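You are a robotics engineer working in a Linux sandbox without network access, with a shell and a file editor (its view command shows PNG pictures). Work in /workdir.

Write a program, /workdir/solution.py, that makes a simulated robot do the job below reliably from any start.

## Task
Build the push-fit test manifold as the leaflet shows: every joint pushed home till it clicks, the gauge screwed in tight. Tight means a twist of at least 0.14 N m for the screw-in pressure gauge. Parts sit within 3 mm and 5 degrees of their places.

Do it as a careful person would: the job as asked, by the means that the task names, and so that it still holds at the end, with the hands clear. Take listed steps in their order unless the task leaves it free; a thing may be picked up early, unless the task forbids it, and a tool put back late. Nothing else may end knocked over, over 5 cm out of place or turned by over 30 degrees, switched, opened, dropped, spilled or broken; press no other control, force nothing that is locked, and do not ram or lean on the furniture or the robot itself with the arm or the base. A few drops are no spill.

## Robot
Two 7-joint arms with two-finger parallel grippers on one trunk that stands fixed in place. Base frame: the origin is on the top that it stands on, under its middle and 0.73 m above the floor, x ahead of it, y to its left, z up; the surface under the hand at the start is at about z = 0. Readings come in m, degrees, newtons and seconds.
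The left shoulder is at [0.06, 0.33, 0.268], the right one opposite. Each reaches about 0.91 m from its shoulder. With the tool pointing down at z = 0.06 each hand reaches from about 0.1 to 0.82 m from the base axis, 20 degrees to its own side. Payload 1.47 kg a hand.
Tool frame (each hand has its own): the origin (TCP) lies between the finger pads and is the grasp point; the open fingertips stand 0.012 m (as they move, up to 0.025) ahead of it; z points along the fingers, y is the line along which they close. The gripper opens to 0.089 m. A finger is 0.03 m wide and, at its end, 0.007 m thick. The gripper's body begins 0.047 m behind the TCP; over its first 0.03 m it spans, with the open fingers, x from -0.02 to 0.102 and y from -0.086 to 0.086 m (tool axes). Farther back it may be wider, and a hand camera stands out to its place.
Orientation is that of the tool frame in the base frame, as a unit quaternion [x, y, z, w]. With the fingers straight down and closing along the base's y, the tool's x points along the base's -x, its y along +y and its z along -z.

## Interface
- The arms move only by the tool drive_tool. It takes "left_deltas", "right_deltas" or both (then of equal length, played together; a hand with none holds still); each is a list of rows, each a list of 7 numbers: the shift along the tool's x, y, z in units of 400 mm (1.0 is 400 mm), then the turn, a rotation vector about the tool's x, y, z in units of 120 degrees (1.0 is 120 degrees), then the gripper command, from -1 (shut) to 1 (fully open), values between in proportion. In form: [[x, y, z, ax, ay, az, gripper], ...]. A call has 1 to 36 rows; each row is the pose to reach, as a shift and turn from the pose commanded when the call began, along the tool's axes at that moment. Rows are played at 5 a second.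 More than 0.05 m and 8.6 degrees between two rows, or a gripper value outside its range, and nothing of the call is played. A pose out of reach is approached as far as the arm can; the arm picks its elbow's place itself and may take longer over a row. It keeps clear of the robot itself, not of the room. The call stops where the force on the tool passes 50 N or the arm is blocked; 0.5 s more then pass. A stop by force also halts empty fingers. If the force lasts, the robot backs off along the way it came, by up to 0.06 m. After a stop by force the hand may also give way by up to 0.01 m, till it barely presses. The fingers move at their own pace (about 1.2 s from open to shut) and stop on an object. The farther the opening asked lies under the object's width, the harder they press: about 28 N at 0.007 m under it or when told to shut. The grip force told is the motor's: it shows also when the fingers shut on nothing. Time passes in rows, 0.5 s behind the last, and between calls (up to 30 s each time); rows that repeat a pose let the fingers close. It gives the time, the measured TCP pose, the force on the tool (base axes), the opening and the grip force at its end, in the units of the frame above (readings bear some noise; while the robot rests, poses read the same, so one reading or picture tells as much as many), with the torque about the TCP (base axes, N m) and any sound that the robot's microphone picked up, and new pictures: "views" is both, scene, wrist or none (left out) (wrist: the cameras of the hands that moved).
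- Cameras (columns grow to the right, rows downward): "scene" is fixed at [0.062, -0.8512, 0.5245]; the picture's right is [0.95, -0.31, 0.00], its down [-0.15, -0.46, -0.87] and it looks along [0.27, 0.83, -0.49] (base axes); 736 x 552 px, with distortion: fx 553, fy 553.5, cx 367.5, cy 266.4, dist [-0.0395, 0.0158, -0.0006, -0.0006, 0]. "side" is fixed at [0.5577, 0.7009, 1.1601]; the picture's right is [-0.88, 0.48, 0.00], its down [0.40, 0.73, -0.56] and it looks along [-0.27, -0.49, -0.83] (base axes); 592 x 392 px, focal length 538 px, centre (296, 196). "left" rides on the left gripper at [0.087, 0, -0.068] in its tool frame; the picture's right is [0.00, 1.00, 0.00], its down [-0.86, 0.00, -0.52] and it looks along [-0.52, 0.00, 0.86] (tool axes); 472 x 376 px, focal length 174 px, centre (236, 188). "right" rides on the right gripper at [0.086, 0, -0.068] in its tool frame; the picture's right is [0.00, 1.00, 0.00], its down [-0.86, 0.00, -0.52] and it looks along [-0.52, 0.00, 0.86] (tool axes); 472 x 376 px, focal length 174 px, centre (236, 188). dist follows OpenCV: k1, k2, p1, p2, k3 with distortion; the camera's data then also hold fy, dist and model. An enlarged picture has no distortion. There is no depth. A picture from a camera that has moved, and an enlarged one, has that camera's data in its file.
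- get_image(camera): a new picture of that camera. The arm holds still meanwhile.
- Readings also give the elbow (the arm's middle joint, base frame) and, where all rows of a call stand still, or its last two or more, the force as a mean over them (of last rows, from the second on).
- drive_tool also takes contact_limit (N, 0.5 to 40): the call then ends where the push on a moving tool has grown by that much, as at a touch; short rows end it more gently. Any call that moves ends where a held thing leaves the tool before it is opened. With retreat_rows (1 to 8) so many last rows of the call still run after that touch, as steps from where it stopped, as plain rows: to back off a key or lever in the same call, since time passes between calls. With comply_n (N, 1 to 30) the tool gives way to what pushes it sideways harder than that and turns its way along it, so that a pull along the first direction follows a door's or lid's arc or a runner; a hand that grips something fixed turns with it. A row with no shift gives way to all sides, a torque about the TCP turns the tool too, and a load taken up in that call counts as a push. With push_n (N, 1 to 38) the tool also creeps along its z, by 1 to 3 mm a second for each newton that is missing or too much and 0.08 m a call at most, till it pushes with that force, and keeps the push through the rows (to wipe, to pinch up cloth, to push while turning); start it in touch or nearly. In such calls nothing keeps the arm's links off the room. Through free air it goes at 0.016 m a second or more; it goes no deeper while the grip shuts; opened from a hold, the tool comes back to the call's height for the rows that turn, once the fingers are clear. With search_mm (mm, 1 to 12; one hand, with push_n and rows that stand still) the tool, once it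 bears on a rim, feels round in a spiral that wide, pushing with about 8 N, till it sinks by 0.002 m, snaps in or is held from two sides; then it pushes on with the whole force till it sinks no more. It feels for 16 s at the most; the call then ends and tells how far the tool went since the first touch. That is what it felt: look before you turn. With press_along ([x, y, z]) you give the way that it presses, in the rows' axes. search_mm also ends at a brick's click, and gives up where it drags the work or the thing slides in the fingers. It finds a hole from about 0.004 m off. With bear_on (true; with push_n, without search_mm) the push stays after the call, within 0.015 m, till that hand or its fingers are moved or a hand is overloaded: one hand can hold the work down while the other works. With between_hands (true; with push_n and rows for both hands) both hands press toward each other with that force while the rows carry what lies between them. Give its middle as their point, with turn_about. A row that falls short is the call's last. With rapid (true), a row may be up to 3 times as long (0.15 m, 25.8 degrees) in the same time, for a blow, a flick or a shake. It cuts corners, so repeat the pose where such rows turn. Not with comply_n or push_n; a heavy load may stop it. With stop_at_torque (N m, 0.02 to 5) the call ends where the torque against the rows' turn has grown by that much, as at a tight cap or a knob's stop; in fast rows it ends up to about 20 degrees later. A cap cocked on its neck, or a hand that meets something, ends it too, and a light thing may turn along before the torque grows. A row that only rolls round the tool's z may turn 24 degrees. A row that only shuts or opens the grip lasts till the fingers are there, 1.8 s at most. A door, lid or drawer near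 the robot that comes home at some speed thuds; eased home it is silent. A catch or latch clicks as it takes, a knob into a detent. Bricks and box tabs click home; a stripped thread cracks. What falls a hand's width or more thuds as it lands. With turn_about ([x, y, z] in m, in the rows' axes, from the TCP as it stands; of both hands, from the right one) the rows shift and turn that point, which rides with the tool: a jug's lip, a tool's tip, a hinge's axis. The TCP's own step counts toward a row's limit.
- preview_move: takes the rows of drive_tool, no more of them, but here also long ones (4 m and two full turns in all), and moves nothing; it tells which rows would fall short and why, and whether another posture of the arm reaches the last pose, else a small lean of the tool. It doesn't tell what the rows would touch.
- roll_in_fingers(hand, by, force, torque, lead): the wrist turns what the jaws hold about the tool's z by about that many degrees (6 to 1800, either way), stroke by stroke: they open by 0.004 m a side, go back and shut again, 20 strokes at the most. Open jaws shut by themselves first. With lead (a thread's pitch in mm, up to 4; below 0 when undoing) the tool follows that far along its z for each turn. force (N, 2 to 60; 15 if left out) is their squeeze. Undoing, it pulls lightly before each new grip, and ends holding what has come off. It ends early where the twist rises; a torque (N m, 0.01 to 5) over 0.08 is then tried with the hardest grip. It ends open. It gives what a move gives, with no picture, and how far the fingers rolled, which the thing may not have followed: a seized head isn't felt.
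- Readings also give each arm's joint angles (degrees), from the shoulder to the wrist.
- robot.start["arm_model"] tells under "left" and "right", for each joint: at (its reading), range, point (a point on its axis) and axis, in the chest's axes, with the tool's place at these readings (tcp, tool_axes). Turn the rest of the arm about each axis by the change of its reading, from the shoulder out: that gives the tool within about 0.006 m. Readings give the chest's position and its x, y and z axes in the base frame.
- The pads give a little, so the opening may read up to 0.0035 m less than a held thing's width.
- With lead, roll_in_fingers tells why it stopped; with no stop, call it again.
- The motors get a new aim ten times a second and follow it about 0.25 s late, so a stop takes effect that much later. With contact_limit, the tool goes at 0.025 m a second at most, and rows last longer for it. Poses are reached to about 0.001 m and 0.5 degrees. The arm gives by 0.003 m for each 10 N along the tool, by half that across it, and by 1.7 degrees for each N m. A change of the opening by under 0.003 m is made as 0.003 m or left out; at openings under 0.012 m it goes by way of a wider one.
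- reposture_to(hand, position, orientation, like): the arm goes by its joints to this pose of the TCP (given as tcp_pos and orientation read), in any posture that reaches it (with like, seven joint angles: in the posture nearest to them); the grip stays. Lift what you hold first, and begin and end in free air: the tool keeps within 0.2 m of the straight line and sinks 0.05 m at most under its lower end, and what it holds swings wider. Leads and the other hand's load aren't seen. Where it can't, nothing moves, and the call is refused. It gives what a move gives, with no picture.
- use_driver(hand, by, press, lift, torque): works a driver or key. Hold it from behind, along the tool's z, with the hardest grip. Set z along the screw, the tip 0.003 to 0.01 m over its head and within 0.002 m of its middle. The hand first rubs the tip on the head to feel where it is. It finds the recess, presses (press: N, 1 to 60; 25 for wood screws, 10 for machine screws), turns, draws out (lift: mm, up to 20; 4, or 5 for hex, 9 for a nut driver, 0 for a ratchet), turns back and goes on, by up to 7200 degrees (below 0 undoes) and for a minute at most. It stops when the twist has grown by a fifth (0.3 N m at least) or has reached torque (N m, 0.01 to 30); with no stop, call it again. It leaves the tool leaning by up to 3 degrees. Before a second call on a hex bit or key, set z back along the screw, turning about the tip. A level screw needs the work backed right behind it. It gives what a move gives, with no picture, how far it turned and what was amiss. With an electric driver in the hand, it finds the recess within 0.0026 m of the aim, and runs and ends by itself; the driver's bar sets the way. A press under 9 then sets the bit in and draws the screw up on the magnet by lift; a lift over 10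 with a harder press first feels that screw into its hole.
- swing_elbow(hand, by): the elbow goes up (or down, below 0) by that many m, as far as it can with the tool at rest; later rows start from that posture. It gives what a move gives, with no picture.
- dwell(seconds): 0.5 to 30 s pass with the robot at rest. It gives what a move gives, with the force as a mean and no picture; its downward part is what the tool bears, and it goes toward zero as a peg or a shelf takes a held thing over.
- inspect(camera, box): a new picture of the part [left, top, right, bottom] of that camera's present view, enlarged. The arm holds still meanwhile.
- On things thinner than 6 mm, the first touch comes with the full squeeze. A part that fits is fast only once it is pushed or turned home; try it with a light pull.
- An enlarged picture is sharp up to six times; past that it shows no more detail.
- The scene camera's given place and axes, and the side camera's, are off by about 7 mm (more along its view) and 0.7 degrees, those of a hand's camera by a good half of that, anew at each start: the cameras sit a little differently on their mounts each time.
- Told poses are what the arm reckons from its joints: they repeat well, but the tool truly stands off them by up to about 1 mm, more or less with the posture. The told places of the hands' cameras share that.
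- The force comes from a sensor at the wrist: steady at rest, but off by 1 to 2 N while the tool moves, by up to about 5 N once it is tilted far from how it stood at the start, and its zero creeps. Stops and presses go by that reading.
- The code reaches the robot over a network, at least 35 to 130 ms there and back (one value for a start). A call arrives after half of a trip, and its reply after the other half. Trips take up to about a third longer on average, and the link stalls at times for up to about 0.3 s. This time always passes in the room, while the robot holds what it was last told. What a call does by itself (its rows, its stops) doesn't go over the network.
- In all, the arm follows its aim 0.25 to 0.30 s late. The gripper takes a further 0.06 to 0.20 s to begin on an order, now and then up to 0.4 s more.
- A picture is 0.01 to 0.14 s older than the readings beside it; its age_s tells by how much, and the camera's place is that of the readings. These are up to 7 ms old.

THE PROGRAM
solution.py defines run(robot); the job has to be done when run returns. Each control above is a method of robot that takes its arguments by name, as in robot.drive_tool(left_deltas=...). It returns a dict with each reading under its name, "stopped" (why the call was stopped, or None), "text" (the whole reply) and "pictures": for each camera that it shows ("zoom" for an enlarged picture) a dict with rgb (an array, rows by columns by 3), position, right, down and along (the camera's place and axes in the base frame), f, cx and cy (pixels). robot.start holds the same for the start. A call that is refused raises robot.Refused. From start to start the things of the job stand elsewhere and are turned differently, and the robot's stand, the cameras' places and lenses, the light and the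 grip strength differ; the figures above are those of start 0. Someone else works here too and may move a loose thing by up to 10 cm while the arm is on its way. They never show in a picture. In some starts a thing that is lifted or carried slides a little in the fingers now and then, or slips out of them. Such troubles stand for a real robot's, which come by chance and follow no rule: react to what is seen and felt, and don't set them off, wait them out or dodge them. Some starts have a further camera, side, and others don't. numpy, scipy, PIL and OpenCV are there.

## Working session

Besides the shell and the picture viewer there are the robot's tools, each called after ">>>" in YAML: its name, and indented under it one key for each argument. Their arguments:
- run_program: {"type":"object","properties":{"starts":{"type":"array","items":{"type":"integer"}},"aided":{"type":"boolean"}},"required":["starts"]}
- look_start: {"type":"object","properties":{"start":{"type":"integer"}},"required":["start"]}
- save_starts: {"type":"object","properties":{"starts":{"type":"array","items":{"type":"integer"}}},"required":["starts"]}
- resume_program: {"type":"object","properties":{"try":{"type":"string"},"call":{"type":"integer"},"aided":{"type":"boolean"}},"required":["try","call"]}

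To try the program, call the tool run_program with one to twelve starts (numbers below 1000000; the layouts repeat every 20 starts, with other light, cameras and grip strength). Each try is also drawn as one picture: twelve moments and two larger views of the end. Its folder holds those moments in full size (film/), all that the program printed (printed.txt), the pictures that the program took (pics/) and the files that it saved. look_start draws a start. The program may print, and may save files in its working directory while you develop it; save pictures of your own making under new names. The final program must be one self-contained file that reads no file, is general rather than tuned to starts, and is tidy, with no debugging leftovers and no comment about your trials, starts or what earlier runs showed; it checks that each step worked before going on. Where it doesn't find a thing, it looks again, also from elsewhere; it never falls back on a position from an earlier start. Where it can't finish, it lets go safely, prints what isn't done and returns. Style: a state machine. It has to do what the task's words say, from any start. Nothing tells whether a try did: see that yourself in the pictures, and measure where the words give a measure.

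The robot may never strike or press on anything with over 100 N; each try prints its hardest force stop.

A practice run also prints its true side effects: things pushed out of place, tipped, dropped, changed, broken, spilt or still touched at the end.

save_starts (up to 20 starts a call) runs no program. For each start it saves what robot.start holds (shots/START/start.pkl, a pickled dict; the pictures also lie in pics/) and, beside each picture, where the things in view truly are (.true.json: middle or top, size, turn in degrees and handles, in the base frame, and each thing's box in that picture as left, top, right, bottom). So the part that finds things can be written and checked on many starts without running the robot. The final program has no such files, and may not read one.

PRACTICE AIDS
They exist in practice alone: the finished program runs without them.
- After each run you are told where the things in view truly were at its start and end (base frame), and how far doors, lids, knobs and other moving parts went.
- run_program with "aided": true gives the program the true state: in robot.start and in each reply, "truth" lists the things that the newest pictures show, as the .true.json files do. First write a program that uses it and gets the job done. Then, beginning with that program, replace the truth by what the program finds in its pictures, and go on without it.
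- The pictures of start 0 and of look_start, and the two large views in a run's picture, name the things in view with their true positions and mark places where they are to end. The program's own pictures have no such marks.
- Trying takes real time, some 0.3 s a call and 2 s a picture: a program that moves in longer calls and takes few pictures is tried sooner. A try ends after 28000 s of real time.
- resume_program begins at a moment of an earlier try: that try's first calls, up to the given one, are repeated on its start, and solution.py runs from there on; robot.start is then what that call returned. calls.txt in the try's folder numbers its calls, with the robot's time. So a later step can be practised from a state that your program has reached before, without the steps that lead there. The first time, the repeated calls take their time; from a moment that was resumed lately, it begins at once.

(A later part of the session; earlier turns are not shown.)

View /workdir/view/a.png

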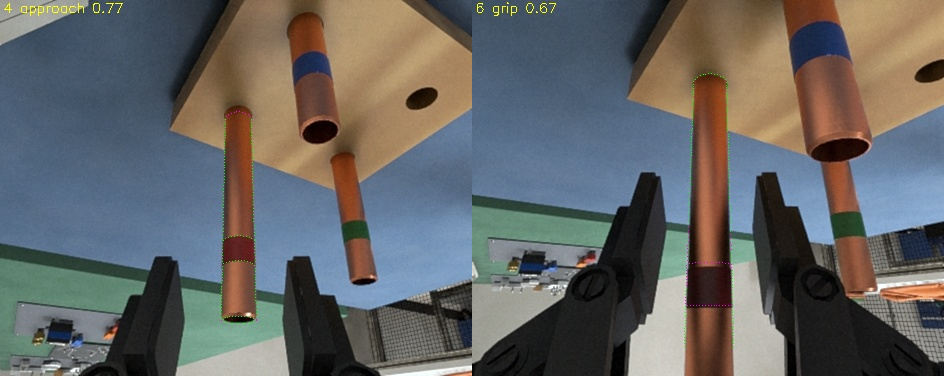

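```bash
cd /workdir && wc -l src/*.py && cat src/10_geometry.py src/20_shapes.py
```

```text
    78 src/10_geometry.py
   163 src/20_shapes.py
   208 src/30_arm.py
   353 src/40_vision.py
   186 src/50_bench.py
   210 src/60_hand.py
   333 src/70_planner.py
   354 src/80_job.py
  1885 total
import itertools
from dataclasses import dataclass, field, replace

import cv2
import numpy as np
from scipy.sparse.csgraph import dijkstra
from scipy.spatial.transform import Rotation

MM = 0.001
UP = np.array([0.0, 0.0, 1.0])


class Setback(Exception):
    """A step did not come out as it should; the job takes stock and tries again."""


class NoWay(Setback):
    """The planner found no clear way."""


# ---------------------------------------------------------------------------
# Poses are 4 x 4 matrices; lengths are in metres unless a name says otherwise.
# ---------------------------------------------------------------------------

def frame(origin=(0, 0, 0), axes=None):
    pose = np.eye(4)
    pose[:3, 3] = origin
    if axes is not None:
        pose[:3, :3] = axes
    return pose


def shift(x=0.0, y=0.0, z=0.0):
    return frame((x, y, z))


def turn(axis, degrees):
    return frame(axes=Rotation.from_euler(axis, degrees, degrees=True).as_matrix())


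def nudge(vector):
    """The pose for a shift (first three) and a rotation vector in radians (last three)."""
    return frame(vector[:3], cv2.Rodrigues(np.array(vector[3:], float))[0])


def inverse(pose):
    return frame(-pose[:3, 3] @ pose[:3, :3], pose[:3, :3].T)


def carry(pose, points):
    return np.asarray(points) @ pose[:3, :3].T + pose[:3, 3]


def unit(vector):
    return vector / np.maximum(np.linalg.norm(vector, axis=-1, keepdims=True), 1e-12)


def rotation_vector(pose):
    """In degrees."""
    return Rotation.from_matrix(pose[:3, :3]).as_rotvec(degrees=True)


def bearing(vector):
    return np.degrees(np.arctan2(vector[1], vector[0]))


def wrapped(degrees):
    return (degrees + 180.0) % 360.0 - 180.0


def lean(pose):
    """Degrees between the pose's z and straight up."""
    return np.degrees(np.arccos(np.clip(pose[2, 2], -1, 1)))


def tool_pose(position, yaw=0.0, pitch=0.0):
    """Fingers down. At yaw 0 the camera is on the robot's side; pitch leans the fingertips to it."""
    return shift(*position) @ turn('z', yaw) @ turn('y', 180 + pitch)


# ---------------------------------------------------------------------------
# What the kit looks like. A shape is a set of coloured convex pieces for the
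# cameras and a few coarse solids for keeping clear. Sizes are given in mm.
# ---------------------------------------------------------------------------

@dataclass
class Piece:
    corners: np.ndarray
    colour: str
    layer: int = 2      # lower layers are painted first, whatever their distance
    coaxial: bool = False


@dataclass
class Solid:
    pose: np.ndarray
    half: np.ndarray
    round: bool         # a cylinder along z, else a box


def lathe(colour, *profile, sides=36, at=np.eye(4), layer=2):
    """A convex turned piece along z; the profile is a series of (height, radius)."""
    angles = np.arange(sides) * 2 * np.pi / sides
    rings = [np.c_[r * np.cos(angles), r * np.sin(angles), np.full(sides, z)] for z, r in profile]
    return Piece(carry(at, np.vstack(rings) * MM), colour, layer, sides > 6 and np.allclose(at[:2, 2:], 0))


def hexagon(colour, bottom, top, radius):
    return lathe(colour, (bottom, radius), (top, radius), sides=6, at=turn('z', 30))


def block(colour, xs, ys, zs, at=np.eye(4), layer=2):
    return Piece(carry(at, np.array(list(itertools.product(xs, ys, zs))) * MM), colour, layer)


def cylinder(radius, bottom, top, at=np.eye(4)):
    return Solid(at @ shift(z=(bottom + top) / 2 * MM), np.array([radius, 1e3, (top - bottom) / 2]) * MM, True)


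def box(xs, ys, zs, at=np.eye(4)):
    spans = np.array([xs, ys, zs]) * MM
    return Solid(at @ shift(*spans.mean(1)), np.abs(spans[:, 1] - spans[:, 0]) / 2, False)


def spot(x, y, z=0.0):
    return shift(x * MM, y * MM, z * MM)


@dataclass(eq=False)
class Body:
    """A thing of the kit. A part's origin is the middle of the end that goes down, z its axis."""
    name: str
    pieces: list
    solids: list
    length: float = 0.0
    radius: float = 0.0
    grips: tuple = ()   # where the fingers may hold it: (from, to) along z, half the width, its middle's x
    pose: np.ndarray = None
    sunk: float = 0.0   # how much of its lower end is out of sight in a hole
    front: int = 0      # bodies with a higher number are painted over those with a lower one

    def point(self, height):
        return carry(self.pose, [0, 0, height])

    def middle(self):
        return self.point(self.length / 2)

    def placed_solids(self):
        return [Solid(self.pose @ solid.pose, solid.half, solid.round) for solid in self.solids]


def socket_pieces(at=np.eye(4), collet='grey'):
    """The collet and ribbed nut of a push-fit socket whose mouth is at z = 0, facing down."""
    return [lathe('black', (-0.05, 7.9), at=at),
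            lathe(collet, (0, 11), (3, 11), at=at),
            lathe('white', (3, 12.3), (4.2, 13.4), (16, 13.4), (18, 11.7), at=at)]


def make_pipe(colour, length, tape):
    pieces = [lathe('copper', (0, 7.5), (tape[0], 7.5)),
              lathe(colour, (tape[0], 7.6), (tape[1], 7.6)),
              lathe('copper', (tape[1], 7.5), (length, 7.5)),
              lathe('bore', (length + 0.05, 6.7)), lathe('bore', (-0.05, 6.7))]
    return Body(colour + ' pipe', pieces, [cylinder(7.5, 0, length)], length * MM, 7.5 * MM, ((0, length, 7.5, 0),))


def make_parts():
    lever_side, nut = spot(0, 0, 37) @ turn('y', 90), (4, 16, 13.3, 0)
    parts = [
        make_pipe('red', 130, (94, 106)),
        make_pipe('blue', 75, (39, 51)),
        make_pipe('green', 100, (64, 76)),
        make_pipe('yellow', 60, (24, 36)),
        Body('gauge fitting',
             socket_pieces() + [lathe('white', (18, 11.7), (27, 11.7)),
                                hexagon('white', 27, 41, 13.6),
                                lathe('brass', (41.05, 8)), lathe('hidden', (41.1, 6.6))],
             [cylinder(13.5, 0, 41)], 41 * MM, 13.4 * MM, (nut, (27, 41, 12.9, 0))),
        Body('gauge',
             [lathe('brass', (0, 6.5), (12, 6.5)), lathe('brass', (12, 8), (20, 8)),
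              lathe('black', (20, 24.5), (38, 24.5)), lathe('chrome', (38, 25), (43, 25)),
              lathe('white', (43.05, 22))],
             [cylinder(8, 0, 20), cylinder(25, 20, 43)], 43 * MM, 25 * MM, ((20, 43, 25, 0),)),
        Body('relief valve',
             socket_pieces() + [lathe('white', (18, 11.7), (26, 11.7)),
                                lathe('brass', (26, 11.2), (35, 11.2)),
                                lathe('brass', (35, 9), (58, 9)),
                                lathe('red', (58, 9.5), (59, 10.4), (66, 10.4), (68, 8.5))],
             [cylinder(13.4, 0, 36), cylinder(10.5, 36, 68)], 68 * MM, 13.4 * MM, (nut, (56, 68, 10.3, 0))),
        Body('shut-off valve',
             socket_pieces() + socket_pieces(spot(0, 0, 74) @ turn('x', 180))
             + [lathe('white', (18, 11.7), (21, 11.7)), lathe('white', (53, 11.7), (56, 11.7)),
                lathe('white', (21, 11.6), (23, 12.9), (51, 12.9), (53, 11.6)),
                lathe('white', (12, 6.5), (18.8, 6.5), at=lever_side),
                block('blue', (18.8, 23.5), (-5, 5), (29.5, 66.5))],
             [cylinder(13.4, 0, 74), box((12, 24), (-5.5, 5.5), (29.5, 66.5))], 74 * MM, 13.4 * MM,
             (nut, (58, 70, 13.3, 0), (30, 51, 18.3, 5.4))),
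        Body('stop end',
             socket_pieces() + [lathe('white', (18, 11.7), (26, 11.7), (28.5, 10.6), (31, 9.2))],
             [cylinder(13.4, 0, 31)], 31 * MM, 13.4 * MM, (nut,))]
    return {part.name: part for part in parts}


TEES = {'green': -95, 'red': 0, 'blue': 95}     # mm along the manifold's y; its dots lie toward -x
TEE_TOP = 72
BOARD_TOP = 5
PEGS = ((-45, 80), (-45, 0), (45, 80), (0, -80))
CUP = (45, 0)
RACK_HOLES = ((-40, -30), (-40, 30), (40, -30), (40, 30))
RACK_TOP, RACK_FLOOR = 22, 5


def make_fixtures():
    header = spot(0, 0, 36) @ turn('x', -90)
    pieces = [block('white', (-44, 44), (-184, 184), (0, 20), layer=0),
              lathe('copper', (-178, 7.5), (160, 7.5), at=header, layer=1),
              lathe('brass', (160, 10), (178, 10), at=header), lathe('brass', (178, 4), (198, 4), at=header)]
    solids = [box((-44, 44), (-184, 184), (0, 20)), cylinder(14, -180, 185, header), cylinder(5, 185, 210, header)]
    for colour, y in TEES.items():
        pieces += [lathe(colour, (20, 7), at=spot(-31, y), layer=1),
                   lathe('white', (y - 33, 13), (y + 33, 13), at=header, layer=1.5)]
        pieces += socket_pieces(spot(0, y, TEE_TOP) @ turn('x', 180), colour)
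        solids.append(cylinder(13.5, 20, TEE_TOP, spot(0, y)))
    manifold = Body('manifold', pieces, solids)

    board = Body('board',
                 [block('wood', (-75, 75), (-110, 110), (0, BOARD_TOP), layer=0),
                  lathe('wood', (5, 13.5), (14, 13.5), at=spot(*CUP)), lathe('bore', (14.05, 7), at=spot(*CUP))],
                 [box((-75, 75), (-110, 110), (-20, BOARD_TOP)), cylinder(13.5, 0, 15, spot(*CUP))]
                 + [cylinder(6.5, 0, 16, spot(*peg)) for peg in PEGS])

    rack_box = (-70, 70), (-60, 60), (0, RACK_TOP)
    holes = [lathe('bore', (RACK_TOP, 8.3), at=spot(*hole), layer=1) for hole in RACK_HOLES]
    rack = Body('rack', [block('wood', *rack_box, layer=0)] + holes, [box(*rack_box)])

    sheet = turn('y', 27)
    leaflet = Body('leaflet', [block('white', (0, 1), (-210, 210), (0, 110), at=sheet),
                               block('hidden', (0, 1), (-210, 210), (110, 297), at=sheet)],
                   [box((-2, 60), (-213, 213), (0, 302), sheet), box((60, 200), (-213, 213), (0, 110)),
                    box((110, 200), (-213, 213), (0, 270))])
    return {body.name: body for body in (manifold, board, rack, leaflet)}
```

```bash
cd /workdir && cat src/30_arm.py
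```

```text
# ---------------------------------------------------------------------------
# The arms: kinematics (batched over postures, in radians) and keeping clear
# ---------------------------------------------------------------------------

FULL_OPENING = 0.0888
CAMERA_IN_TOOL = frame((0.0865, 0, -0.067), np.transpose([(0, 1, 0), (-0.856, 0, -0.517), (-0.517, 0, 0.856)]))
MAST = [cylinder(52, 0, 70), box((-125, 72), (-35, 35), (0, 110)), box((-250, 20), (-25, 25), (0, 1200))]


def fingertip(opening):
    """How far the fingertips stand ahead of the TCP: the fingers swing on 55 mm links."""
    return np.sqrt(0.055 ** 2 - (opening / 2 - 0.0089) ** 2) - 0.030


def gripper_spheres(opening):
    """Rows of (x, y, z, radius) in the tool frame; all but the pads bear a safety margin."""
    half, tip = opening / 2 / MM, fingertip(opening) / MM
    joint = np.array([half + 11, tip - 43])
    knuckle = np.array([60 + 0.45 * half, -42 - 0.5 * half])
    finger = [(x, half + 3.5, tip - back, 3.5) for x in (-11.5, -4, 4, 11.5) for back in (3.5, 11, 22, 33)]
    finger += [(x, half + 6.5, tip - back, 6.5) for x in (-3, 3) for back in (16.5, 27, 38)]
    finger += [(0, *(joint + share * (knuckle - joint)), 11) for share in (0, 0.33, 0.66, 0.9)]
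    finger += [(0, 30, -65, 26), (0, 26, -100, 33), (0, 15, -140, 44)]
    rest = [(0, 0, -65, 26), (0, 0, -180, 52), (-43, 0, -103, 29), (93.5, 0, -82, 27), (70, 0, -103, 13),
            (52, 0, -117, 13)]
    return np.vstack([finger, np.multiply(finger, (1, -1, 1, 1)), rest]) * MM


def load_spheres(part, in_tool):
    """Spheres that cover a held part."""
    spheres = []
    for solid in part.solids:
        radius = solid.half[0] * (1 if solid.round else 1.4)
        span = max(solid.half[2] - 0.5 * radius, 0)
        heights = np.linspace(-span, span, 2 + int(2 * span / radius))
        spheres.append(np.c_[carry(in_tool @ solid.pose, np.outer(heights, UP)), np.full(len(heights), radius)])
    return np.vstack(spheres)


def place_spheres(poses, spheres):
    return spheres[:, :3] @ np.swapaxes(poses[..., :3, :3], -1, -2) + poses[..., None, :3, 3]


def gap(solids, centres, radii, reach=0.05):
    """Least distance from each set of spheres (last axis) to the solids, up to reach."""
    flat = np.ascontiguousarray(centres.reshape(-1, 3).T, np.float32)
    sizes = np.broadcast_to(np.float32(radii), centres.shape[:-1]).ravel()
    least, lowest = np.full(len(sizes), reach, np.float32), flat[2] - sizes
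    for solid in solids:
        half = solid.half[[0, 0, 2]] if solid.round else solid.half
        near = np.flatnonzero(lowest < np.float32(solid.pose[2, 3] + np.abs(solid.pose[2, :3]) @ half + reach))
        back = np.float32(inverse(solid.pose))
        local = np.abs(back[:3, :3] @ flat.take(near, 1) + back[:3, 3:])
        if solid.round:
            local[0] = np.sqrt(local[0] ** 2 + local[1] ** 2)
        beyond = local - np.float32(solid.half[:, None])
        distance = np.sqrt((np.maximum(beyond, 0) ** 2).sum(0)) + np.minimum(beyond.max(0), 0)
        least[near] = np.minimum(least[near], distance - sizes[near])
    return least.reshape(centres.shape[:-1]).min(-1).astype(float)


class Arm:
    def __init__(self, start, side):
        model = start['arm_model'][side]
        chest = frame(start['chest position'], np.transpose(start['chest axes']))
        self.model_posture = np.radians(model['at'])
        self.low, self.high = np.radians(model['range']).T
        self.points = carry(chest, model['point'])
        self.axes = unit(np.array(model['axis']) @ chest[:3, :3].T)
        self.cross = np.cross(np.eye(3), self.axes[:, None])
        self.tool = chest @ frame(model['tcp'], Rotation.from_matrix(np.transpose(model['tool_axes'])).as_matrix())
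        self.shoulder, upper, elbow, wrist = self.points[[1, 2, 3, 5]]
        forearm = wrist + self.axes[4] * ((elbow - wrist) @ self.axes[4])
        self.link_spheres = (
            [(2, self.shoulder + share * (upper - self.shoulder), 0.07) for share in (0.35, 0.55, 0.75)]
            + [(2, elbow, 0.095)]
            + [(3, forearm + share * (wrist - forearm), 0.062) for share in (0.15, 0.35, 0.55, 0.72, 0.87)]
            + [(4, wrist, 0.082)]
            + [(6, carry(self.tool, [0, 0, -back]), 0.056) for back in (0.22, 0.265)])
        foot = shift(*self.shoulder[:2])
        self.column = [cylinder(64, 0, 12, foot), cylinder(52, 0, 200, foot), cylinder(95, 190, 330, foot),
                       box((-100, 0), (-35, 35), (0, 70), foot)]

    def links(self, postures):
        """How each link stands displaced from the model's posture: (..., 7, 4, 4)."""
        angles = (postures - self.model_posture)[..., None, None]
        rotations = np.eye(3) + np.sin(angles) * self.cross + (1 - np.cos(angles)) * (self.cross @ self.cross)
        links = np.zeros(postures.shape + (4, 4))
        links[..., :3, :3] = rotations
        links[..., :3, 3] = self.points - (rotations @ self.points[..., None])[..., 0]
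        links[..., 3, 3] = 1
        for joint in range(1, 7):
            links[..., joint, :, :] = links[..., joint - 1, :, :] @ links[..., joint, :, :]
        return links

    def tcp(self, postures):
        return self.links(postures)[..., 6, :, :] @ self.tool

    def spheres(self, postures):
        links = self.links(postures)
        centres = [links[..., link, :3, :3] @ centre + links[..., link, :3, 3] for link, centre, _ in self.link_spheres]
        return np.stack(centres, -2), np.array([radius for _, _, radius in self.link_spheres])

    def solve(self, goals, postures, rounds=8, free=np.ones(7)):
        """Least joint motion toward the goals, as the robot itself follows rows. Also: which arrived."""
        for _ in range(rounds):
            links = self.links(postures)
            tcp = links[:, 6] @ self.tool
            axes = (links[..., :3, :3] @ self.axes[..., None])[..., 0]
            points = (links[..., :3, :3] @ self.points[..., None])[..., 0] + links[..., :3, 3]
            jacobian = np.concatenate([np.cross(axes, tcp[:, None, :3, 3] - points), 0.3 * axes], -1) * free[:, None]
            twist = Rotation.from_matrix(goals[..., :3, :3] @ np.swapaxes(tcp[:, :3, :3], 1, 2)).as_rotvec()
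            error = np.c_[goals[..., :3, 3] - tcp[:, :3, 3], 0.3 * twist]
            normal = np.swapaxes(jacobian, 1, 2) @ jacobian + 1e-4 * np.eye(6)
            step = (jacobian @ np.linalg.solve(normal, error[..., None]))[..., 0]
            postures = postures + step / np.maximum(1, np.abs(step).max(1, keepdims=True) / 0.6)
        return postures, np.linalg.norm(error, axis=1) < 0.001

    def postures_for(self, goals):
        """Different postures that reach each goal, with the goal's index for each."""
        variants = np.radians([(0, -10, swivel, 120, roll, bend, 0) for swivel in (0, -50, 50)
                               for roll, bend in ((0, 70), (110, 70), (-110, 70), (0, -50))])
        index = np.repeat(np.arange(len(goals)), len(variants))
        seeds = np.tile(variants, (len(goals), 1))
        wrists = (goals @ [0, 0, -0.25, 1])[index, :3] - self.shoulder
        seeds[:, 0] = np.arctan2(wrists[:, 1], wrists[:, 0]) * np.sign(self.axes[0, 2]) - seeds[:, 2]
        apart = np.swapaxes(self.tcp(seeds), 1, 2)[:, :3, :3] @ goals[index, :3, :3]
        handedness = np.sign(self.axes[6] @ self.tool[:3, 2])
        seeds[:, 6] = handedness * np.arctan2(apart[:, 1, 0] - apart[:, 0, 1], apart[:, 0, 0] + apart[:, 1, 1])
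        postures, arrived = self.solve(goals[index], seeds, 18, np.array([1, 1, 0, 1, 1, 1, 1.0]))
        postures = np.radians(wrapped(np.degrees(postures)))
        keep = np.flatnonzero(arrived & self.comfortable(postures))
        _, first = np.unique(np.c_[index[keep], np.round(postures[keep] / 0.1)], axis=0, return_index=True)
        return postures[keep[first]], index[keep[first]]

    def comfortable(self, postures):
        """Away from the joints' stops, from a stretched or folded elbow and from a folded wrist."""
        degrees = np.degrees(postures)
        inside = ((postures > self.low + 0.12) & (postures < self.high - 0.12)).all(-1)
        return (inside & (np.abs(degrees[..., 0]) < 140) & (degrees[..., 3] > 25) & (degrees[..., 3] < 165)
                & (degrees[..., 5] < 145))

    def strain(self, postures):
        """How awkward a posture is: 0 for an easy one, about 1 for a poor one."""
        degrees = np.degrees(postures)
        to_stop = np.degrees(np.minimum(postures - self.low, self.high - postures)).min(-1)
        return (np.abs(degrees[..., 2]) / 300 + 0.3 * (degrees[..., 5] < 0) + np.maximum(0, 25 - to_stop) / 40
                + np.maximum(0, 40 - np.abs(degrees[..., 5])) / 60 + np.maximum(0, degrees[..., 5] - 115) / 50
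                + np.maximum(0, degrees[..., 3] - 145) / 40 + np.maximum(0, 50 - degrees[..., 3]) / 40)

    def clearance(self, postures, solids, hand_spheres):
        """Least gap of the arm and its hand to the solids and to the arm's own column and upper arm."""
        centres, radii = self.spheres(postures)
        hand, sizes = place_spheres(self.tcp(postures), hand_spheres), hand_spheres[:, 3]
        bulky = sizes > 0.02
        own = np.linalg.norm(hand[..., bulky, None, :] - centres[..., None, :7, :], axis=-1)
        return np.minimum.reduce([gap(solids, centres, radii), gap(solids + self.column, hand, sizes),
                                  gap(self.column, centres[..., 6:, :], radii[6:]),
                                  (own - sizes[bulky, None] - radii[:7]).min((-1, -2)) + 0.02])

    def glides(self, start, end, solids, hand_spheres, margin):
        """Whether the straight way in the joints is clear, and tame enough for reposture_to."""
        way = np.linspace(start, end, 3 + int(np.abs(end - start).max() / 0.045))
        places = self.tcp(way)[:, :3, 3]
        chord = places[-1] - places[0]
        share = np.clip((places - places[0]) @ chord / max(chord @ chord, 1e-9), 0, 1)
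        if np.linalg.norm(places - places[0] - np.outer(share, chord), axis=1).max() > 0.17:
            return False
        if places[:, 2].min() < places[[0, -1], 2].min() - 0.04:
            return False
        clearance = self.clearance(way, solids, hand_spheres)
        from_start = np.linalg.norm(places - places[0], axis=1)
        from_end = np.linalg.norm(places - places[-1], axis=1)
        needed = np.minimum(margin, np.minimum(clearance[0] + 0.15 * from_start, clearance[-1] + 0.15 * from_end))
        return bool((clearance >= needed - 0.001).all())

    def route(self, start, end, solids, hand_spheres, random, direct=True, margin=0.025):
        """Postures to pass on a clear way from start to end (the last is end), or None."""
        if direct and self.glides(start, end, solids, hand_spheres, margin):
            return [end]
        for spread in (0.25, 0.6):
            ends = np.array([start, end] * 3)
            raised = self.tcp(ends)
            raised[:, 2, 3] += np.repeat([0.06, 0.13, 0.22], 2)
            between = start + random.random((70, 7)) ** 0.5 * (end - start) * random.random((70, 1)) * 1.3
            nodes = np.vstack([self.solve(raised, ends)[0], between + random.normal(0, spread, between.shape)])
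            nodes = nodes[self.comfortable(nodes) & (self.clearance(nodes, solids, hand_spheres) > margin)]
            nodes = np.vstack([start, end, nodes])
            cost = np.abs(nodes[:, None] - nodes).max(-1) + 0.3 * np.linalg.norm(nodes[:, None] - nodes, axis=-1) + 1
            cost[0, 1] = cost[1, 0] = np.inf
            passed = set()
            for _ in range(150):
                lengths, before = dijkstra(cost, indices=0, return_predecessors=True)
                if np.isinf(lengths[1]):
                    break
                path = [1]
                while path[0] != 0:
                    path.insert(0, before[path[0]])
                for leg in zip(path, path[1:]):
                    if leg not in passed and not self.glides(*nodes[list(leg)], solids, hand_spheres, margin):
                        cost[leg] = cost[leg[::-1]] = np.inf
                        break
                    passed.add(leg)
                else:
                    return list(nodes[path[1:]])
        return None
```

```bash
cd /workdir && cat src/40_vision.py
```

```text
# ---------------------------------------------------------------------------
# Seeing: colours, painting the shapes into a picture, matching and fitting
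# ---------------------------------------------------------------------------

# Each colour's shades: mean and spread of (log red/green, log blue/green, log brightness) after white balance.
SHADES = (('table',  (-0.18, 0.20, 4.50), (0.045, 0.045, 0.45)),
          ('white',  (0.00, 0.00, 5.10), (0.035, 0.035, 0.35)),
          ('grey',   (-0.03, 0.045, 4.60), (0.025, 0.025, 0.30)),
          ('black',  (0.00, 0.01, 3.50), (0.06, 0.06, 0.42)),
          ('wood',   (0.24, -0.37, 4.65), (0.04, 0.06, 0.32)),
          ('copper', (0.47, -0.28, 4.40), (0.09, 0.09, 0.40)),
          ('copper', (0.62, -0.60, 4.15), (0.12, 0.22, 0.30)),
          ('copper', (0.26, -0.15, 5.10), (0.10, 0.07, 0.25)),
          ('brass',  (0.17, -0.52, 4.30), (0.05, 0.09, 0.40)),
          ('brass',  (0.10, -0.40, 5.10), (0.04, 0.12, 0.25)),
          ('red',    (1.02, -0.03, 4.20), (0.17, 0.08, 0.35)),
          ('green',  (-0.53, -0.50, 4.10), (0.15, 0.14, 0.40)),
          ('blue',   (-0.34, 0.53, 4.30), (0.09, 0.09, 0.40)),
          ('blue',   (-0.08, 0.38, 4.10), (0.10, 0.09, 0.30)),
          ('yellow', (0.16, -1.20, 4.60), (0.05, 0.28, 0.40)),
          ('bore',   (0.90, -0.08, 2.70), (0.30, 0.14, 0.35)),
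          ('bore',   (0.35, -0.42, 3.25), (0.08, 0.10, 0.40)))
NAMES = list(dict.fromkeys(name for name, _, _ in SHADES)) + ['chrome', 'hidden']
AKIN = {'table': {'black': 0.7, 'grey': 0.7}, 'white': {'grey': 0.7}, 'grey': {'white': 0.5, 'black': 0.5},
        'black': {'grey': 0.3, 'bore': 0.7}, 'wood': {'brass': 0.6, 'copper': 0.3, 'bore': 0.5},
        'copper': {'wood': 0.25, 'red': 0.3, 'white': 0.2}, 'brass': {'yellow': 0.7, 'wood': 0.6},
        'yellow': {'brass': 0.5}, 'blue': {'table': 0.15}, 'bore': {'black': 0.9, 'copper': 0.4, 'red': 0.6},
        'chrome': {'white': 0.9, 'grey': 0.9, 'black': 0.9, 'table': 0.4, 'wood': 0.4}}


def tones(rgb):
    """(log red/green, log blue/green, log brightness) of each pixel."""
    red, green, blue = cv2.split(np.log(np.asarray(rgb, np.float32) + 8))
    return cv2.merge([red - green, blue - green, (red + green + blue) / 3])


@dataclass
class Lens:
    """What has been learned about one camera."""
    correction: np.ndarray = field(default_factory=lambda: np.eye(4))
    white: np.ndarray = field(default_factory=lambda: np.zeros(3, np.float32))
    table: np.ndarray = field(default_factory=lambda: np.array(SHADES[0][1]))

    def balance(self, rgb, pixels):
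        """From the pixels of a wide picture that show the bench: white is its pale things, the table the rest."""
        seen = tones(cv2.blur(rgb, (3, 3)))
        middle = seen.shape[1] // 2
        housing = np.median(seen[-30:-4, middle - 45:middle + 45], axis=(0, 1))
        bench = seen[pixels[:, 1], pixels[:, 0]]
        tinted = bench[np.linalg.norm(bench[:, :2] - housing[:2], axis=1) > 0.12]
        trials = tinted[::1 + len(tinted) // 200]
        alike = np.linalg.norm(tinted[:, :2] - trials[:, None, :2], axis=-1) < 0.07
        table = np.median(tinted[alike[alike.sum(1).argmax()]], 0)
        pale = bench[(np.linalg.norm(bench[:, :2] - housing[:2], axis=1) < 0.12) & (bench[:, 2] > table[2] + 0.35)]
        self.white[:2] = (np.median(pale, 0) if len(pale) > 200 else housing)[:2]
        self.table[:2] = (table - self.white)[:2]


class View:
    """A picture with its camera. Pixel coordinates count from the first pixel's middle."""

    def __init__(self, tone, told, lens, focal, centre, scenery=(), swivel=np.eye(4)):
        self.tone, self.told, self.lens, self.swivel = tone, told, lens, swivel
        self.focal, self.centre, self.scenery = focal, np.asarray(centre, float), list(scenery)
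        self._shares = None

    @classmethod
    def of(cls, picture, lens, scenery=()):
        told = frame(picture['position'], np.transpose([picture[axis] for axis in ('right', 'down', 'along')]))
        return cls(tones(picture['rgb']) - lens.white, told, lens, picture['f'],
                   (picture['cx'] - 0.5, picture['cy'] - 0.5), scenery)

    @property
    def pose(self):
        return self.told @ self.lens.correction @ self.swivel

    @property
    def size(self):
        return np.array(self.tone.shape[1::-1])

    def project(self, points):
        local = carry(inverse(self.pose), points)
        return self.centre + self.focal * local[..., :2] / np.maximum(local[..., 2:], 1e-3)

    def shows(self, point, border=0):
        pixel = self.project(point)
        return bool(((pixel >= border) & (pixel < self.size - border)).all())

    def at_height(self, pixel, height):
        """Where the pixel's ray meets the level plane."""
        pose = self.pose
        ray = pose[:3, :3] @ np.r_[(pixel - self.centre) / self.focal, 1]
        return pose[:3, 3] + ray * (height - pose[2, 3]) / min(ray[2], -0.05)

    def grain(self, point):
        """Metres per pixel at the point."""
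        return carry(inverse(self.pose), point)[2] / self.focal

    def facing(self, point, half, grain):
        """The part of this view round a point, as a camera turned toward it would show it."""
        toward = carry(inverse(self.told @ self.lens.correction), point)
        right = unit(np.cross((0, 1, 0), toward))
        swivel = frame(axes=np.transpose([right, np.cross(unit(toward), right), unit(toward)]))
        focal, middle = np.linalg.norm(toward) / grain, int(half / grain)
        inner = np.array([[self.focal, 0, self.centre[0]], [0, self.focal, self.centre[1]], [0, 0, 1]])
        outer = np.array([[focal, 0, middle], [0, focal, middle], [0, 0, 1]])
        warp = inner @ (inverse(self.swivel) @ swivel)[:3, :3] @ np.linalg.inv(outer)
        blur = max(1, int(round(grain / self.grain(point))))
        tone = cv2.warpPerspective(cv2.blur(self.tone, (blur | 1, blur | 1)), warp, (2 * middle + 1,) * 2,
                                   flags=cv2.INTER_LINEAR | cv2.WARP_INVERSE_MAP, borderValue=(0, 0, -9))
        return View(tone, self.told, self.lens, focal, (middle, middle), self.scenery, swivel)

    def valid(self):
        return self.tone[..., 2] > 1.5

    def shares(self):
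        """For each of NAMES, how well each pixel passes for that colour, from 0 to 1."""
        if self._shares is None:
            smooth = cv2.GaussianBlur(self.tone, (0, 0), 0.7)
            odds = dict.fromkeys(NAMES, 0)
            for name, mean, spread in SHADES:
                apart = (smooth - np.float32(self.lens.table if name == 'table' else mean)) / np.float32(spread)
                odds[name] += (1 + (apart * apart).sum(-1) / 6) ** -4.5 / float(np.prod(spread)) ** 0.7
            total = sum(odds.values()) + 0.02
            self._shares = np.array([
                (odds[name] + sum(share * odds[other] for other, share in AKIN.get(name, {}).items())) / total
                for name in NAMES], np.float32)
        return self._shares


def paint(view, bodies):
    """Paints the bodies from far to near. Gives each pixel's index into the strokes (-1: none), and the
    strokes as (body, piece, the outline's corners in the body's frame, the same in pixels)."""
    camera, strokes = inverse(view.pose), []
    for body in bodies:
        to_camera = camera @ body.pose
        for piece in body.pieces:
            corners = np.maximum(piece.corners, (-1, -1, body.sunk)) if body.sunk else piece.corners
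            local = carry(to_camera, corners)
            ahead = local[:, 2] > 0.01
            if not ahead.any():
                continue
            distance = np.linalg.norm(local.mean(0))
            if not ahead.all():
                front, back = local[ahead, None], local[None, ~ahead]
                cuts = front + (back - front) * (front[..., 2:] - 0.01) / (front[..., 2:] - back[..., 2:])
                local = np.vstack([local[ahead], cuts.reshape(-1, 3)])
                corners = carry(inverse(to_camera), local)
            pixels = view.centre + view.focal * local[:, :2] / local[:, 2:]
            if (pixels.max(0) < 0).any() or (pixels.min(0) > view.size).any():
                continue
            hull = cv2.convexHull(pixels.astype(np.float32), returnPoints=False)[:, 0]
            strokes.append(((body.front, piece.layer, -distance), (body, piece, corners[hull], pixels[hull])))
    strokes = [stroke for _, stroke in sorted(strokes, key=lambda entry: entry[0])]
    canvas = np.full(view.tone.shape[:2], -1, np.int16)
    for index, (_, _, _, pixels) in enumerate(strokes):
        cv2.fillConvexPoly(canvas, np.round(np.clip(pixels, -3e4, 3e4) * 8).astype(np.int32), index, shift=3)
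    return canvas, strokes


def colour_numbers(strokes):
    """Each stroke's place in NAMES; the last entry stands for the bare table."""
    return np.array([NAMES.index(piece.colour) for _, piece, _, _ in strokes] + [0])


def unexplained(view, known, slack):
    """How far each pixel differs from what the known bodies, give or take the slack in pixels, would show.
    Also: which pixels can be seen at all."""
    canvas, strokes = paint(view, list(known) + view.scenery)
    expected, shares = colour_numbers(strokes)[canvas], view.shares()
    disc = cv2.getStructuringElement(cv2.MORPH_ELLIPSE, (2 * max(1, int(round(slack))) + 1,) * 2)
    explained = np.zeros(canvas.shape, np.float32)
    for number in np.unique(expected):
        nearby = cv2.dilate((expected == number).astype(np.uint8), disc)
        explained += nearby * (1 if NAMES[number] == 'hidden' else shares[number])
    covered = np.array([body.front > 0 for body, _, _, _ in strokes] + [False])[canvas]
    visible = view.valid() & ~covered & (expected != NAMES.index('hidden'))
    return np.clip(1 - explained, 0, 1) * visible, visible


def blobs(view, colour, known, least_area, height):
    """Places at the given height where a patch of the colour shows that the known bodies do not explain."""
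    middle = view.at_height(view.size / 2, height)
    strange, _ = unexplained(view, known, 0.003 / view.grain(middle))
    mask = (strange * view.shares()[NAMES.index(colour)] > 0.4).astype(np.uint8)
    mask = cv2.morphologyEx(mask, cv2.MORPH_OPEN, np.ones((3, 3), np.uint8))
    _, _, stats, centres = cv2.connectedComponentsWithStats(mask)
    found = []
    for area, centre in zip(stats[1:, cv2.CC_STAT_AREA], centres[1:]):
        place = view.at_height(centre, height)
        if area * view.grain(place) ** 2 > least_area:
            found.append((area * view.grain(place) ** 2, place))
    return [place for _, place in sorted(found, key=lambda entry: -entry[0])]


def match(view, body, guesses, known, window, grain):
    """Slides each guessed pose of the body over the view by up to the window.
    Gives (score, pose) for each guess, best first; a score of 1 is a perfect likeness."""
    corners = np.vstack([piece.corners for piece in body.pieces if piece.colour != 'hidden'])
    local_middle = (corners.min(0) + corners.max(0)) / 2
    middles = np.array([carry(guess, local_middle) for guess in guesses])
    half = np.linalg.norm(corners - local_middle, axis=1).max() + np.ptp(middles, axis=0).max() + 5 * grain
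    wide = view.facing(middles.mean(0), half + window, grain)
    steps = int(window / grain)
    inner = wide.tone[steps:wide.size[1] - steps, steps:wide.size[0] - steps]
    narrow = View(inner, wide.told, wide.lens, wide.focal, wide.centre - steps, swivel=wide.swivel)
    strange, visible = unexplained(wide, known, max(1.0, 0.002 / grain))
    shares = wide.shares()
    own = sorted({NAMES.index(piece.colour) for piece in body.pieces} - {NAMES.index('hidden')})
    gains = {number: (shares[number] * (1.2 + 0.8 * strange) - 1) * visible for number in own}
    alike = sum(shares[number] for number in own if NAMES[number] not in ('black', 'chrome', 'bore'))
    overflow = -np.clip(alike, 0.4, 1) * strange
    results = []
    for guess, middle in zip(guesses, middles):
        canvas, strokes = paint(narrow, [Body(body.name, body.pieces, [], pose=guess, sunk=body.sunk)])
        painted = np.where(canvas >= 0, colour_numbers(strokes)[canvas], -1)
        shown = ((painted >= 0) & (painted != NAMES.index('hidden'))).astype(np.uint8)
        rim = cv2.dilate(shown, np.ones((9, 9), np.uint8)) * (1 - cv2.dilate((canvas >= 0).astype(np.uint8), None))
        total, weights = 1.5 * likeness(overflow, rim), 0
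        scores = 0
        for number in own:
            area = painted == number
            if area.any():
                weights += np.sqrt(area.sum())
                scores = scores + np.sqrt(area.sum()) * likeness(gains[number], area)
        total = total + scores / max(weights, 1)
        row, column = np.unravel_index(total.argmax(), total.shape)
        moved = wide.at_height(wide.project(middle) + (column - steps, row - steps), middle[2]) - middle
        results.append((float(total.max()), shift(*moved) @ guess))
    return sorted(results, key=lambda result: -result[0])


def likeness(gain, area):
    """The mean gain under the area, for each way of laying the area on it."""
    return cv2.matchTemplate(np.float32(gain), np.float32(area), cv2.TM_CCORR) / max(area.sum(), 1)


class Outline:
    """Points on a body's visible edges in one view, and the edges that the picture has across each."""

    def __init__(self, view, body, others, reach):
        self.view, self.body = view, body
        canvas, strokes = paint(view, [body] + [other for other in others if other is not body] + view.scenery)
        numbers = colour_numbers(strokes)
        points, normals, owners = [np.zeros((0, 3))], [np.zeros((0, 2))], [np.zeros(0, int)]
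        for index, (owner, piece, corners, pixels) in enumerate(strokes):
            if owner is not body or piece.colour == 'hidden' or len(pixels) < 3:
                continue
            sides = np.roll(pixels, -1, 0) - pixels
            lengths = np.linalg.norm(sides, axis=1)
            ends = np.cumsum(lengths)
            along = np.arange(1.0, ends[-1], max(3.0, ends[-1] / 250))
            side = np.searchsorted(ends, along)
            share = (1 - (ends[side] - along) / lengths[side])[:, None]
            points.append(corners[side] + share * (np.roll(corners, -1, 0) - corners)[side])
            normals.append(unit(sides[side]) @ [[0, -1], [1, 0]])
            owners.append(np.full(len(side), index))
        points, normals, owners = np.vstack(points), np.vstack(normals), np.concatenate(owners)
        pixels = view.project(carry(body.pose, points))
        inside = ((pixels > 4) & (pixels < view.size - 5)).all(1)
        points, normals, owners, pixels = points[inside], normals[inside], owners[inside], pixels[inside]
        within, beyond = (canvas[tuple(np.round(pixels + offset * normals).astype(int).T[::-1])] for offset in (-1.3, 2.2))
        same_body = np.array([owner is body for owner, _, _, _ in strokes] + [False])[beyond]
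        keep = (within == owners) & (beyond < owners) & ~(same_body & (numbers[beyond] == numbers[owners]))
        keep &= view.valid()[tuple(np.round(pixels).astype(int).T[::-1])]
        self.points, self.normals, self.pixels, self.start = points[keep], normals[keep], pixels[keep], body.pose
        self.outer, self.swell = ~same_body[keep], 0.0      # blur and shading make a body look thicker or thinner
        self.coaxial = np.array([piece.coaxial for _, piece, _, _ in strokes], bool)[owners[keep], None]
        self.grain = view.grain(carry(body.pose, self.points).mean(0)) if keep.any() else 1.0
        self.offsets, self.evidence = self.edges(numbers[owners[keep]], numbers[beyond[keep]], reach)

    def edges(self, colours, backgrounds, reach):
        """Along each normal: where the picture changes, and how much that looks like the change expected."""
        reach = int(reach / self.grain) + 4
        steps = np.arange(-reach - 3, reach + 4, dtype=np.float32)
        if not len(colours):
            return np.zeros((0, 1)), np.zeros((0, 1))
        lines = self.pixels[:, None] + steps[:, None] * self.normals[:, None]
        across = self.normals[:, None] @ [[0, 1], [-1, 0]]

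        def sample(image, rows=slice(None)):
            return sum(cv2.remap(image, np.float32(lines[rows] + side * across[rows]), None, cv2.INTER_LINEAR,
                                 borderMode=cv2.BORDER_REPLICATE) for side in (-1.2, 0, 1.2)) / 3

        tone = sample(self.view.tone)
        level = np.exp(tone[..., 2:] - 4.6)
        values = np.concatenate([1.5 * tone[..., :2] * level, level], -1)
        change = np.linalg.norm(values[:, 2:] - values[:, :-2], axis=-1) / 2
        before, here, after = change[:, 1:-3], change[:, 2:-2], change[:, 3:-1]
        peak = (here > before) & (here >= after) & (tone[:, 3:-3, 2] > 1.5)
        offsets = steps[3:-3] + np.where(peak, 0.5 * (after - before) / np.maximum(2 * here - before - after, 1e-6), 0)
        own, behind = np.zeros((2,) + tone.shape[:2])
        for share, numbers in ((own, colours), (behind, backgrounds)):
            for number in np.unique(numbers):
                share[numbers == number] = sample(self.view.shares()[number], numbers == number)
        ending = own[:, 1:-5] * (1 - own[:, 5:-1]) * (0.4 + 0.6 * behind[:, 5:-1])
        return offsets, peak * here ** 2 / (here ** 2 + 0.03 ** 2) * (0.15 + 0.85 * ending)

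    def travel(self):
        """How far each point has gone along its normal, in pixels, since the outline was taken."""
        pose = self.body.pose
        unrolled = pose @ turn('z', -bearing(self.start[:3, :2].T @ pose[:3, 0]))
        points = np.where(self.coaxial, carry(unrolled, self.points), carry(pose, self.points))
        return ((self.view.project(points) - self.pixels) * self.normals).sum(1) + self.outer * self.swell / self.grain

    def pull(self, width):
        """For each point the way to the edges within about the width, in metres, and how sure that is."""
        apart = (self.offsets - self.travel()[:, None]) * self.grain
        weights = self.evidence * np.exp(-0.5 * (apart / max(width, 0.7 * self.grain)) ** 2)
        total = weights.sum(1)
        return (weights * apart).sum(1) / np.maximum(total, 1e-9), total / (total + 0.12)


class Unknown:
    """A pose to be fitted: it may shift (mm) and turn (degrees) by about the given amounts in the anchor's axes."""

    def __init__(self, owner, attribute, shifts, turns, anchor=np.eye(4)):
        self.owner, self.attribute, self.anchor = owner, attribute, anchor
        self.base = inverse(anchor) @ getattr(owner, attribute)
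        self.spread = np.r_[np.broadcast_to(shifts, 3) * MM, np.radians(np.broadcast_to(turns, 3))]

    def put(self, amounts):
        setattr(self.owner, self.attribute, self.anchor @ nudge(amounts * self.spread) @ self.base)


def fit(pairs, unknowns, others, widths):
    """Moves the unknowns till the bodies' edges lie on those in the views; pairs are (view, body).
    The widths (mm) narrow the search step by step. Gives each pair's share of edge points that found an edge."""
    amounts = np.zeros(6 * len(unknowns) + len(pairs))

    def travel(values):
        for unknown, row in zip(unknowns, values[len(pairs):].reshape(-1, 6)):
            unknown.put(row)
        for outline, value in zip(outlines, values):
            outline.swell = value * max(0.1 * MM, 0.5 * outline.grain)
        return np.concatenate([outline.travel() * outline.grain for outline in outlines])

    for width in np.multiply(widths, MM):
        outlines = [Outline(view, body, others, 2.5 * width) for view, body in pairs]
        slopes = np.array([travel(amounts + 0.01 * probe) for probe in np.eye(len(amounts))])
        slopes = (slopes - travel(amounts)) / 0.01
        # Neighbouring edge points err alike, so each outline counts as a few dozen measurements.
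        trust = np.concatenate([np.full(len(outline.points), 30 / max(len(outline.points), 60)
                                        / max(0.25 * width, 0.6 * outline.grain, 0.15 * MM) ** 2)
                                for outline in outlines])
        for _ in range(6):
            ways, sure = (np.concatenate(parts) for parts in zip(*(outline.pull(width) for outline in outlines)))
            weighted = slopes * (sure * trust)
            amounts = amounts + np.linalg.solve(weighted @ slopes.T + np.eye(len(amounts)), weighted @ ways - amounts)
            travel(amounts)
    return [float(outline.pull(0.35 * MM)[1].sum() / max(len(outline.points), 20)) for outline in outlines]
```

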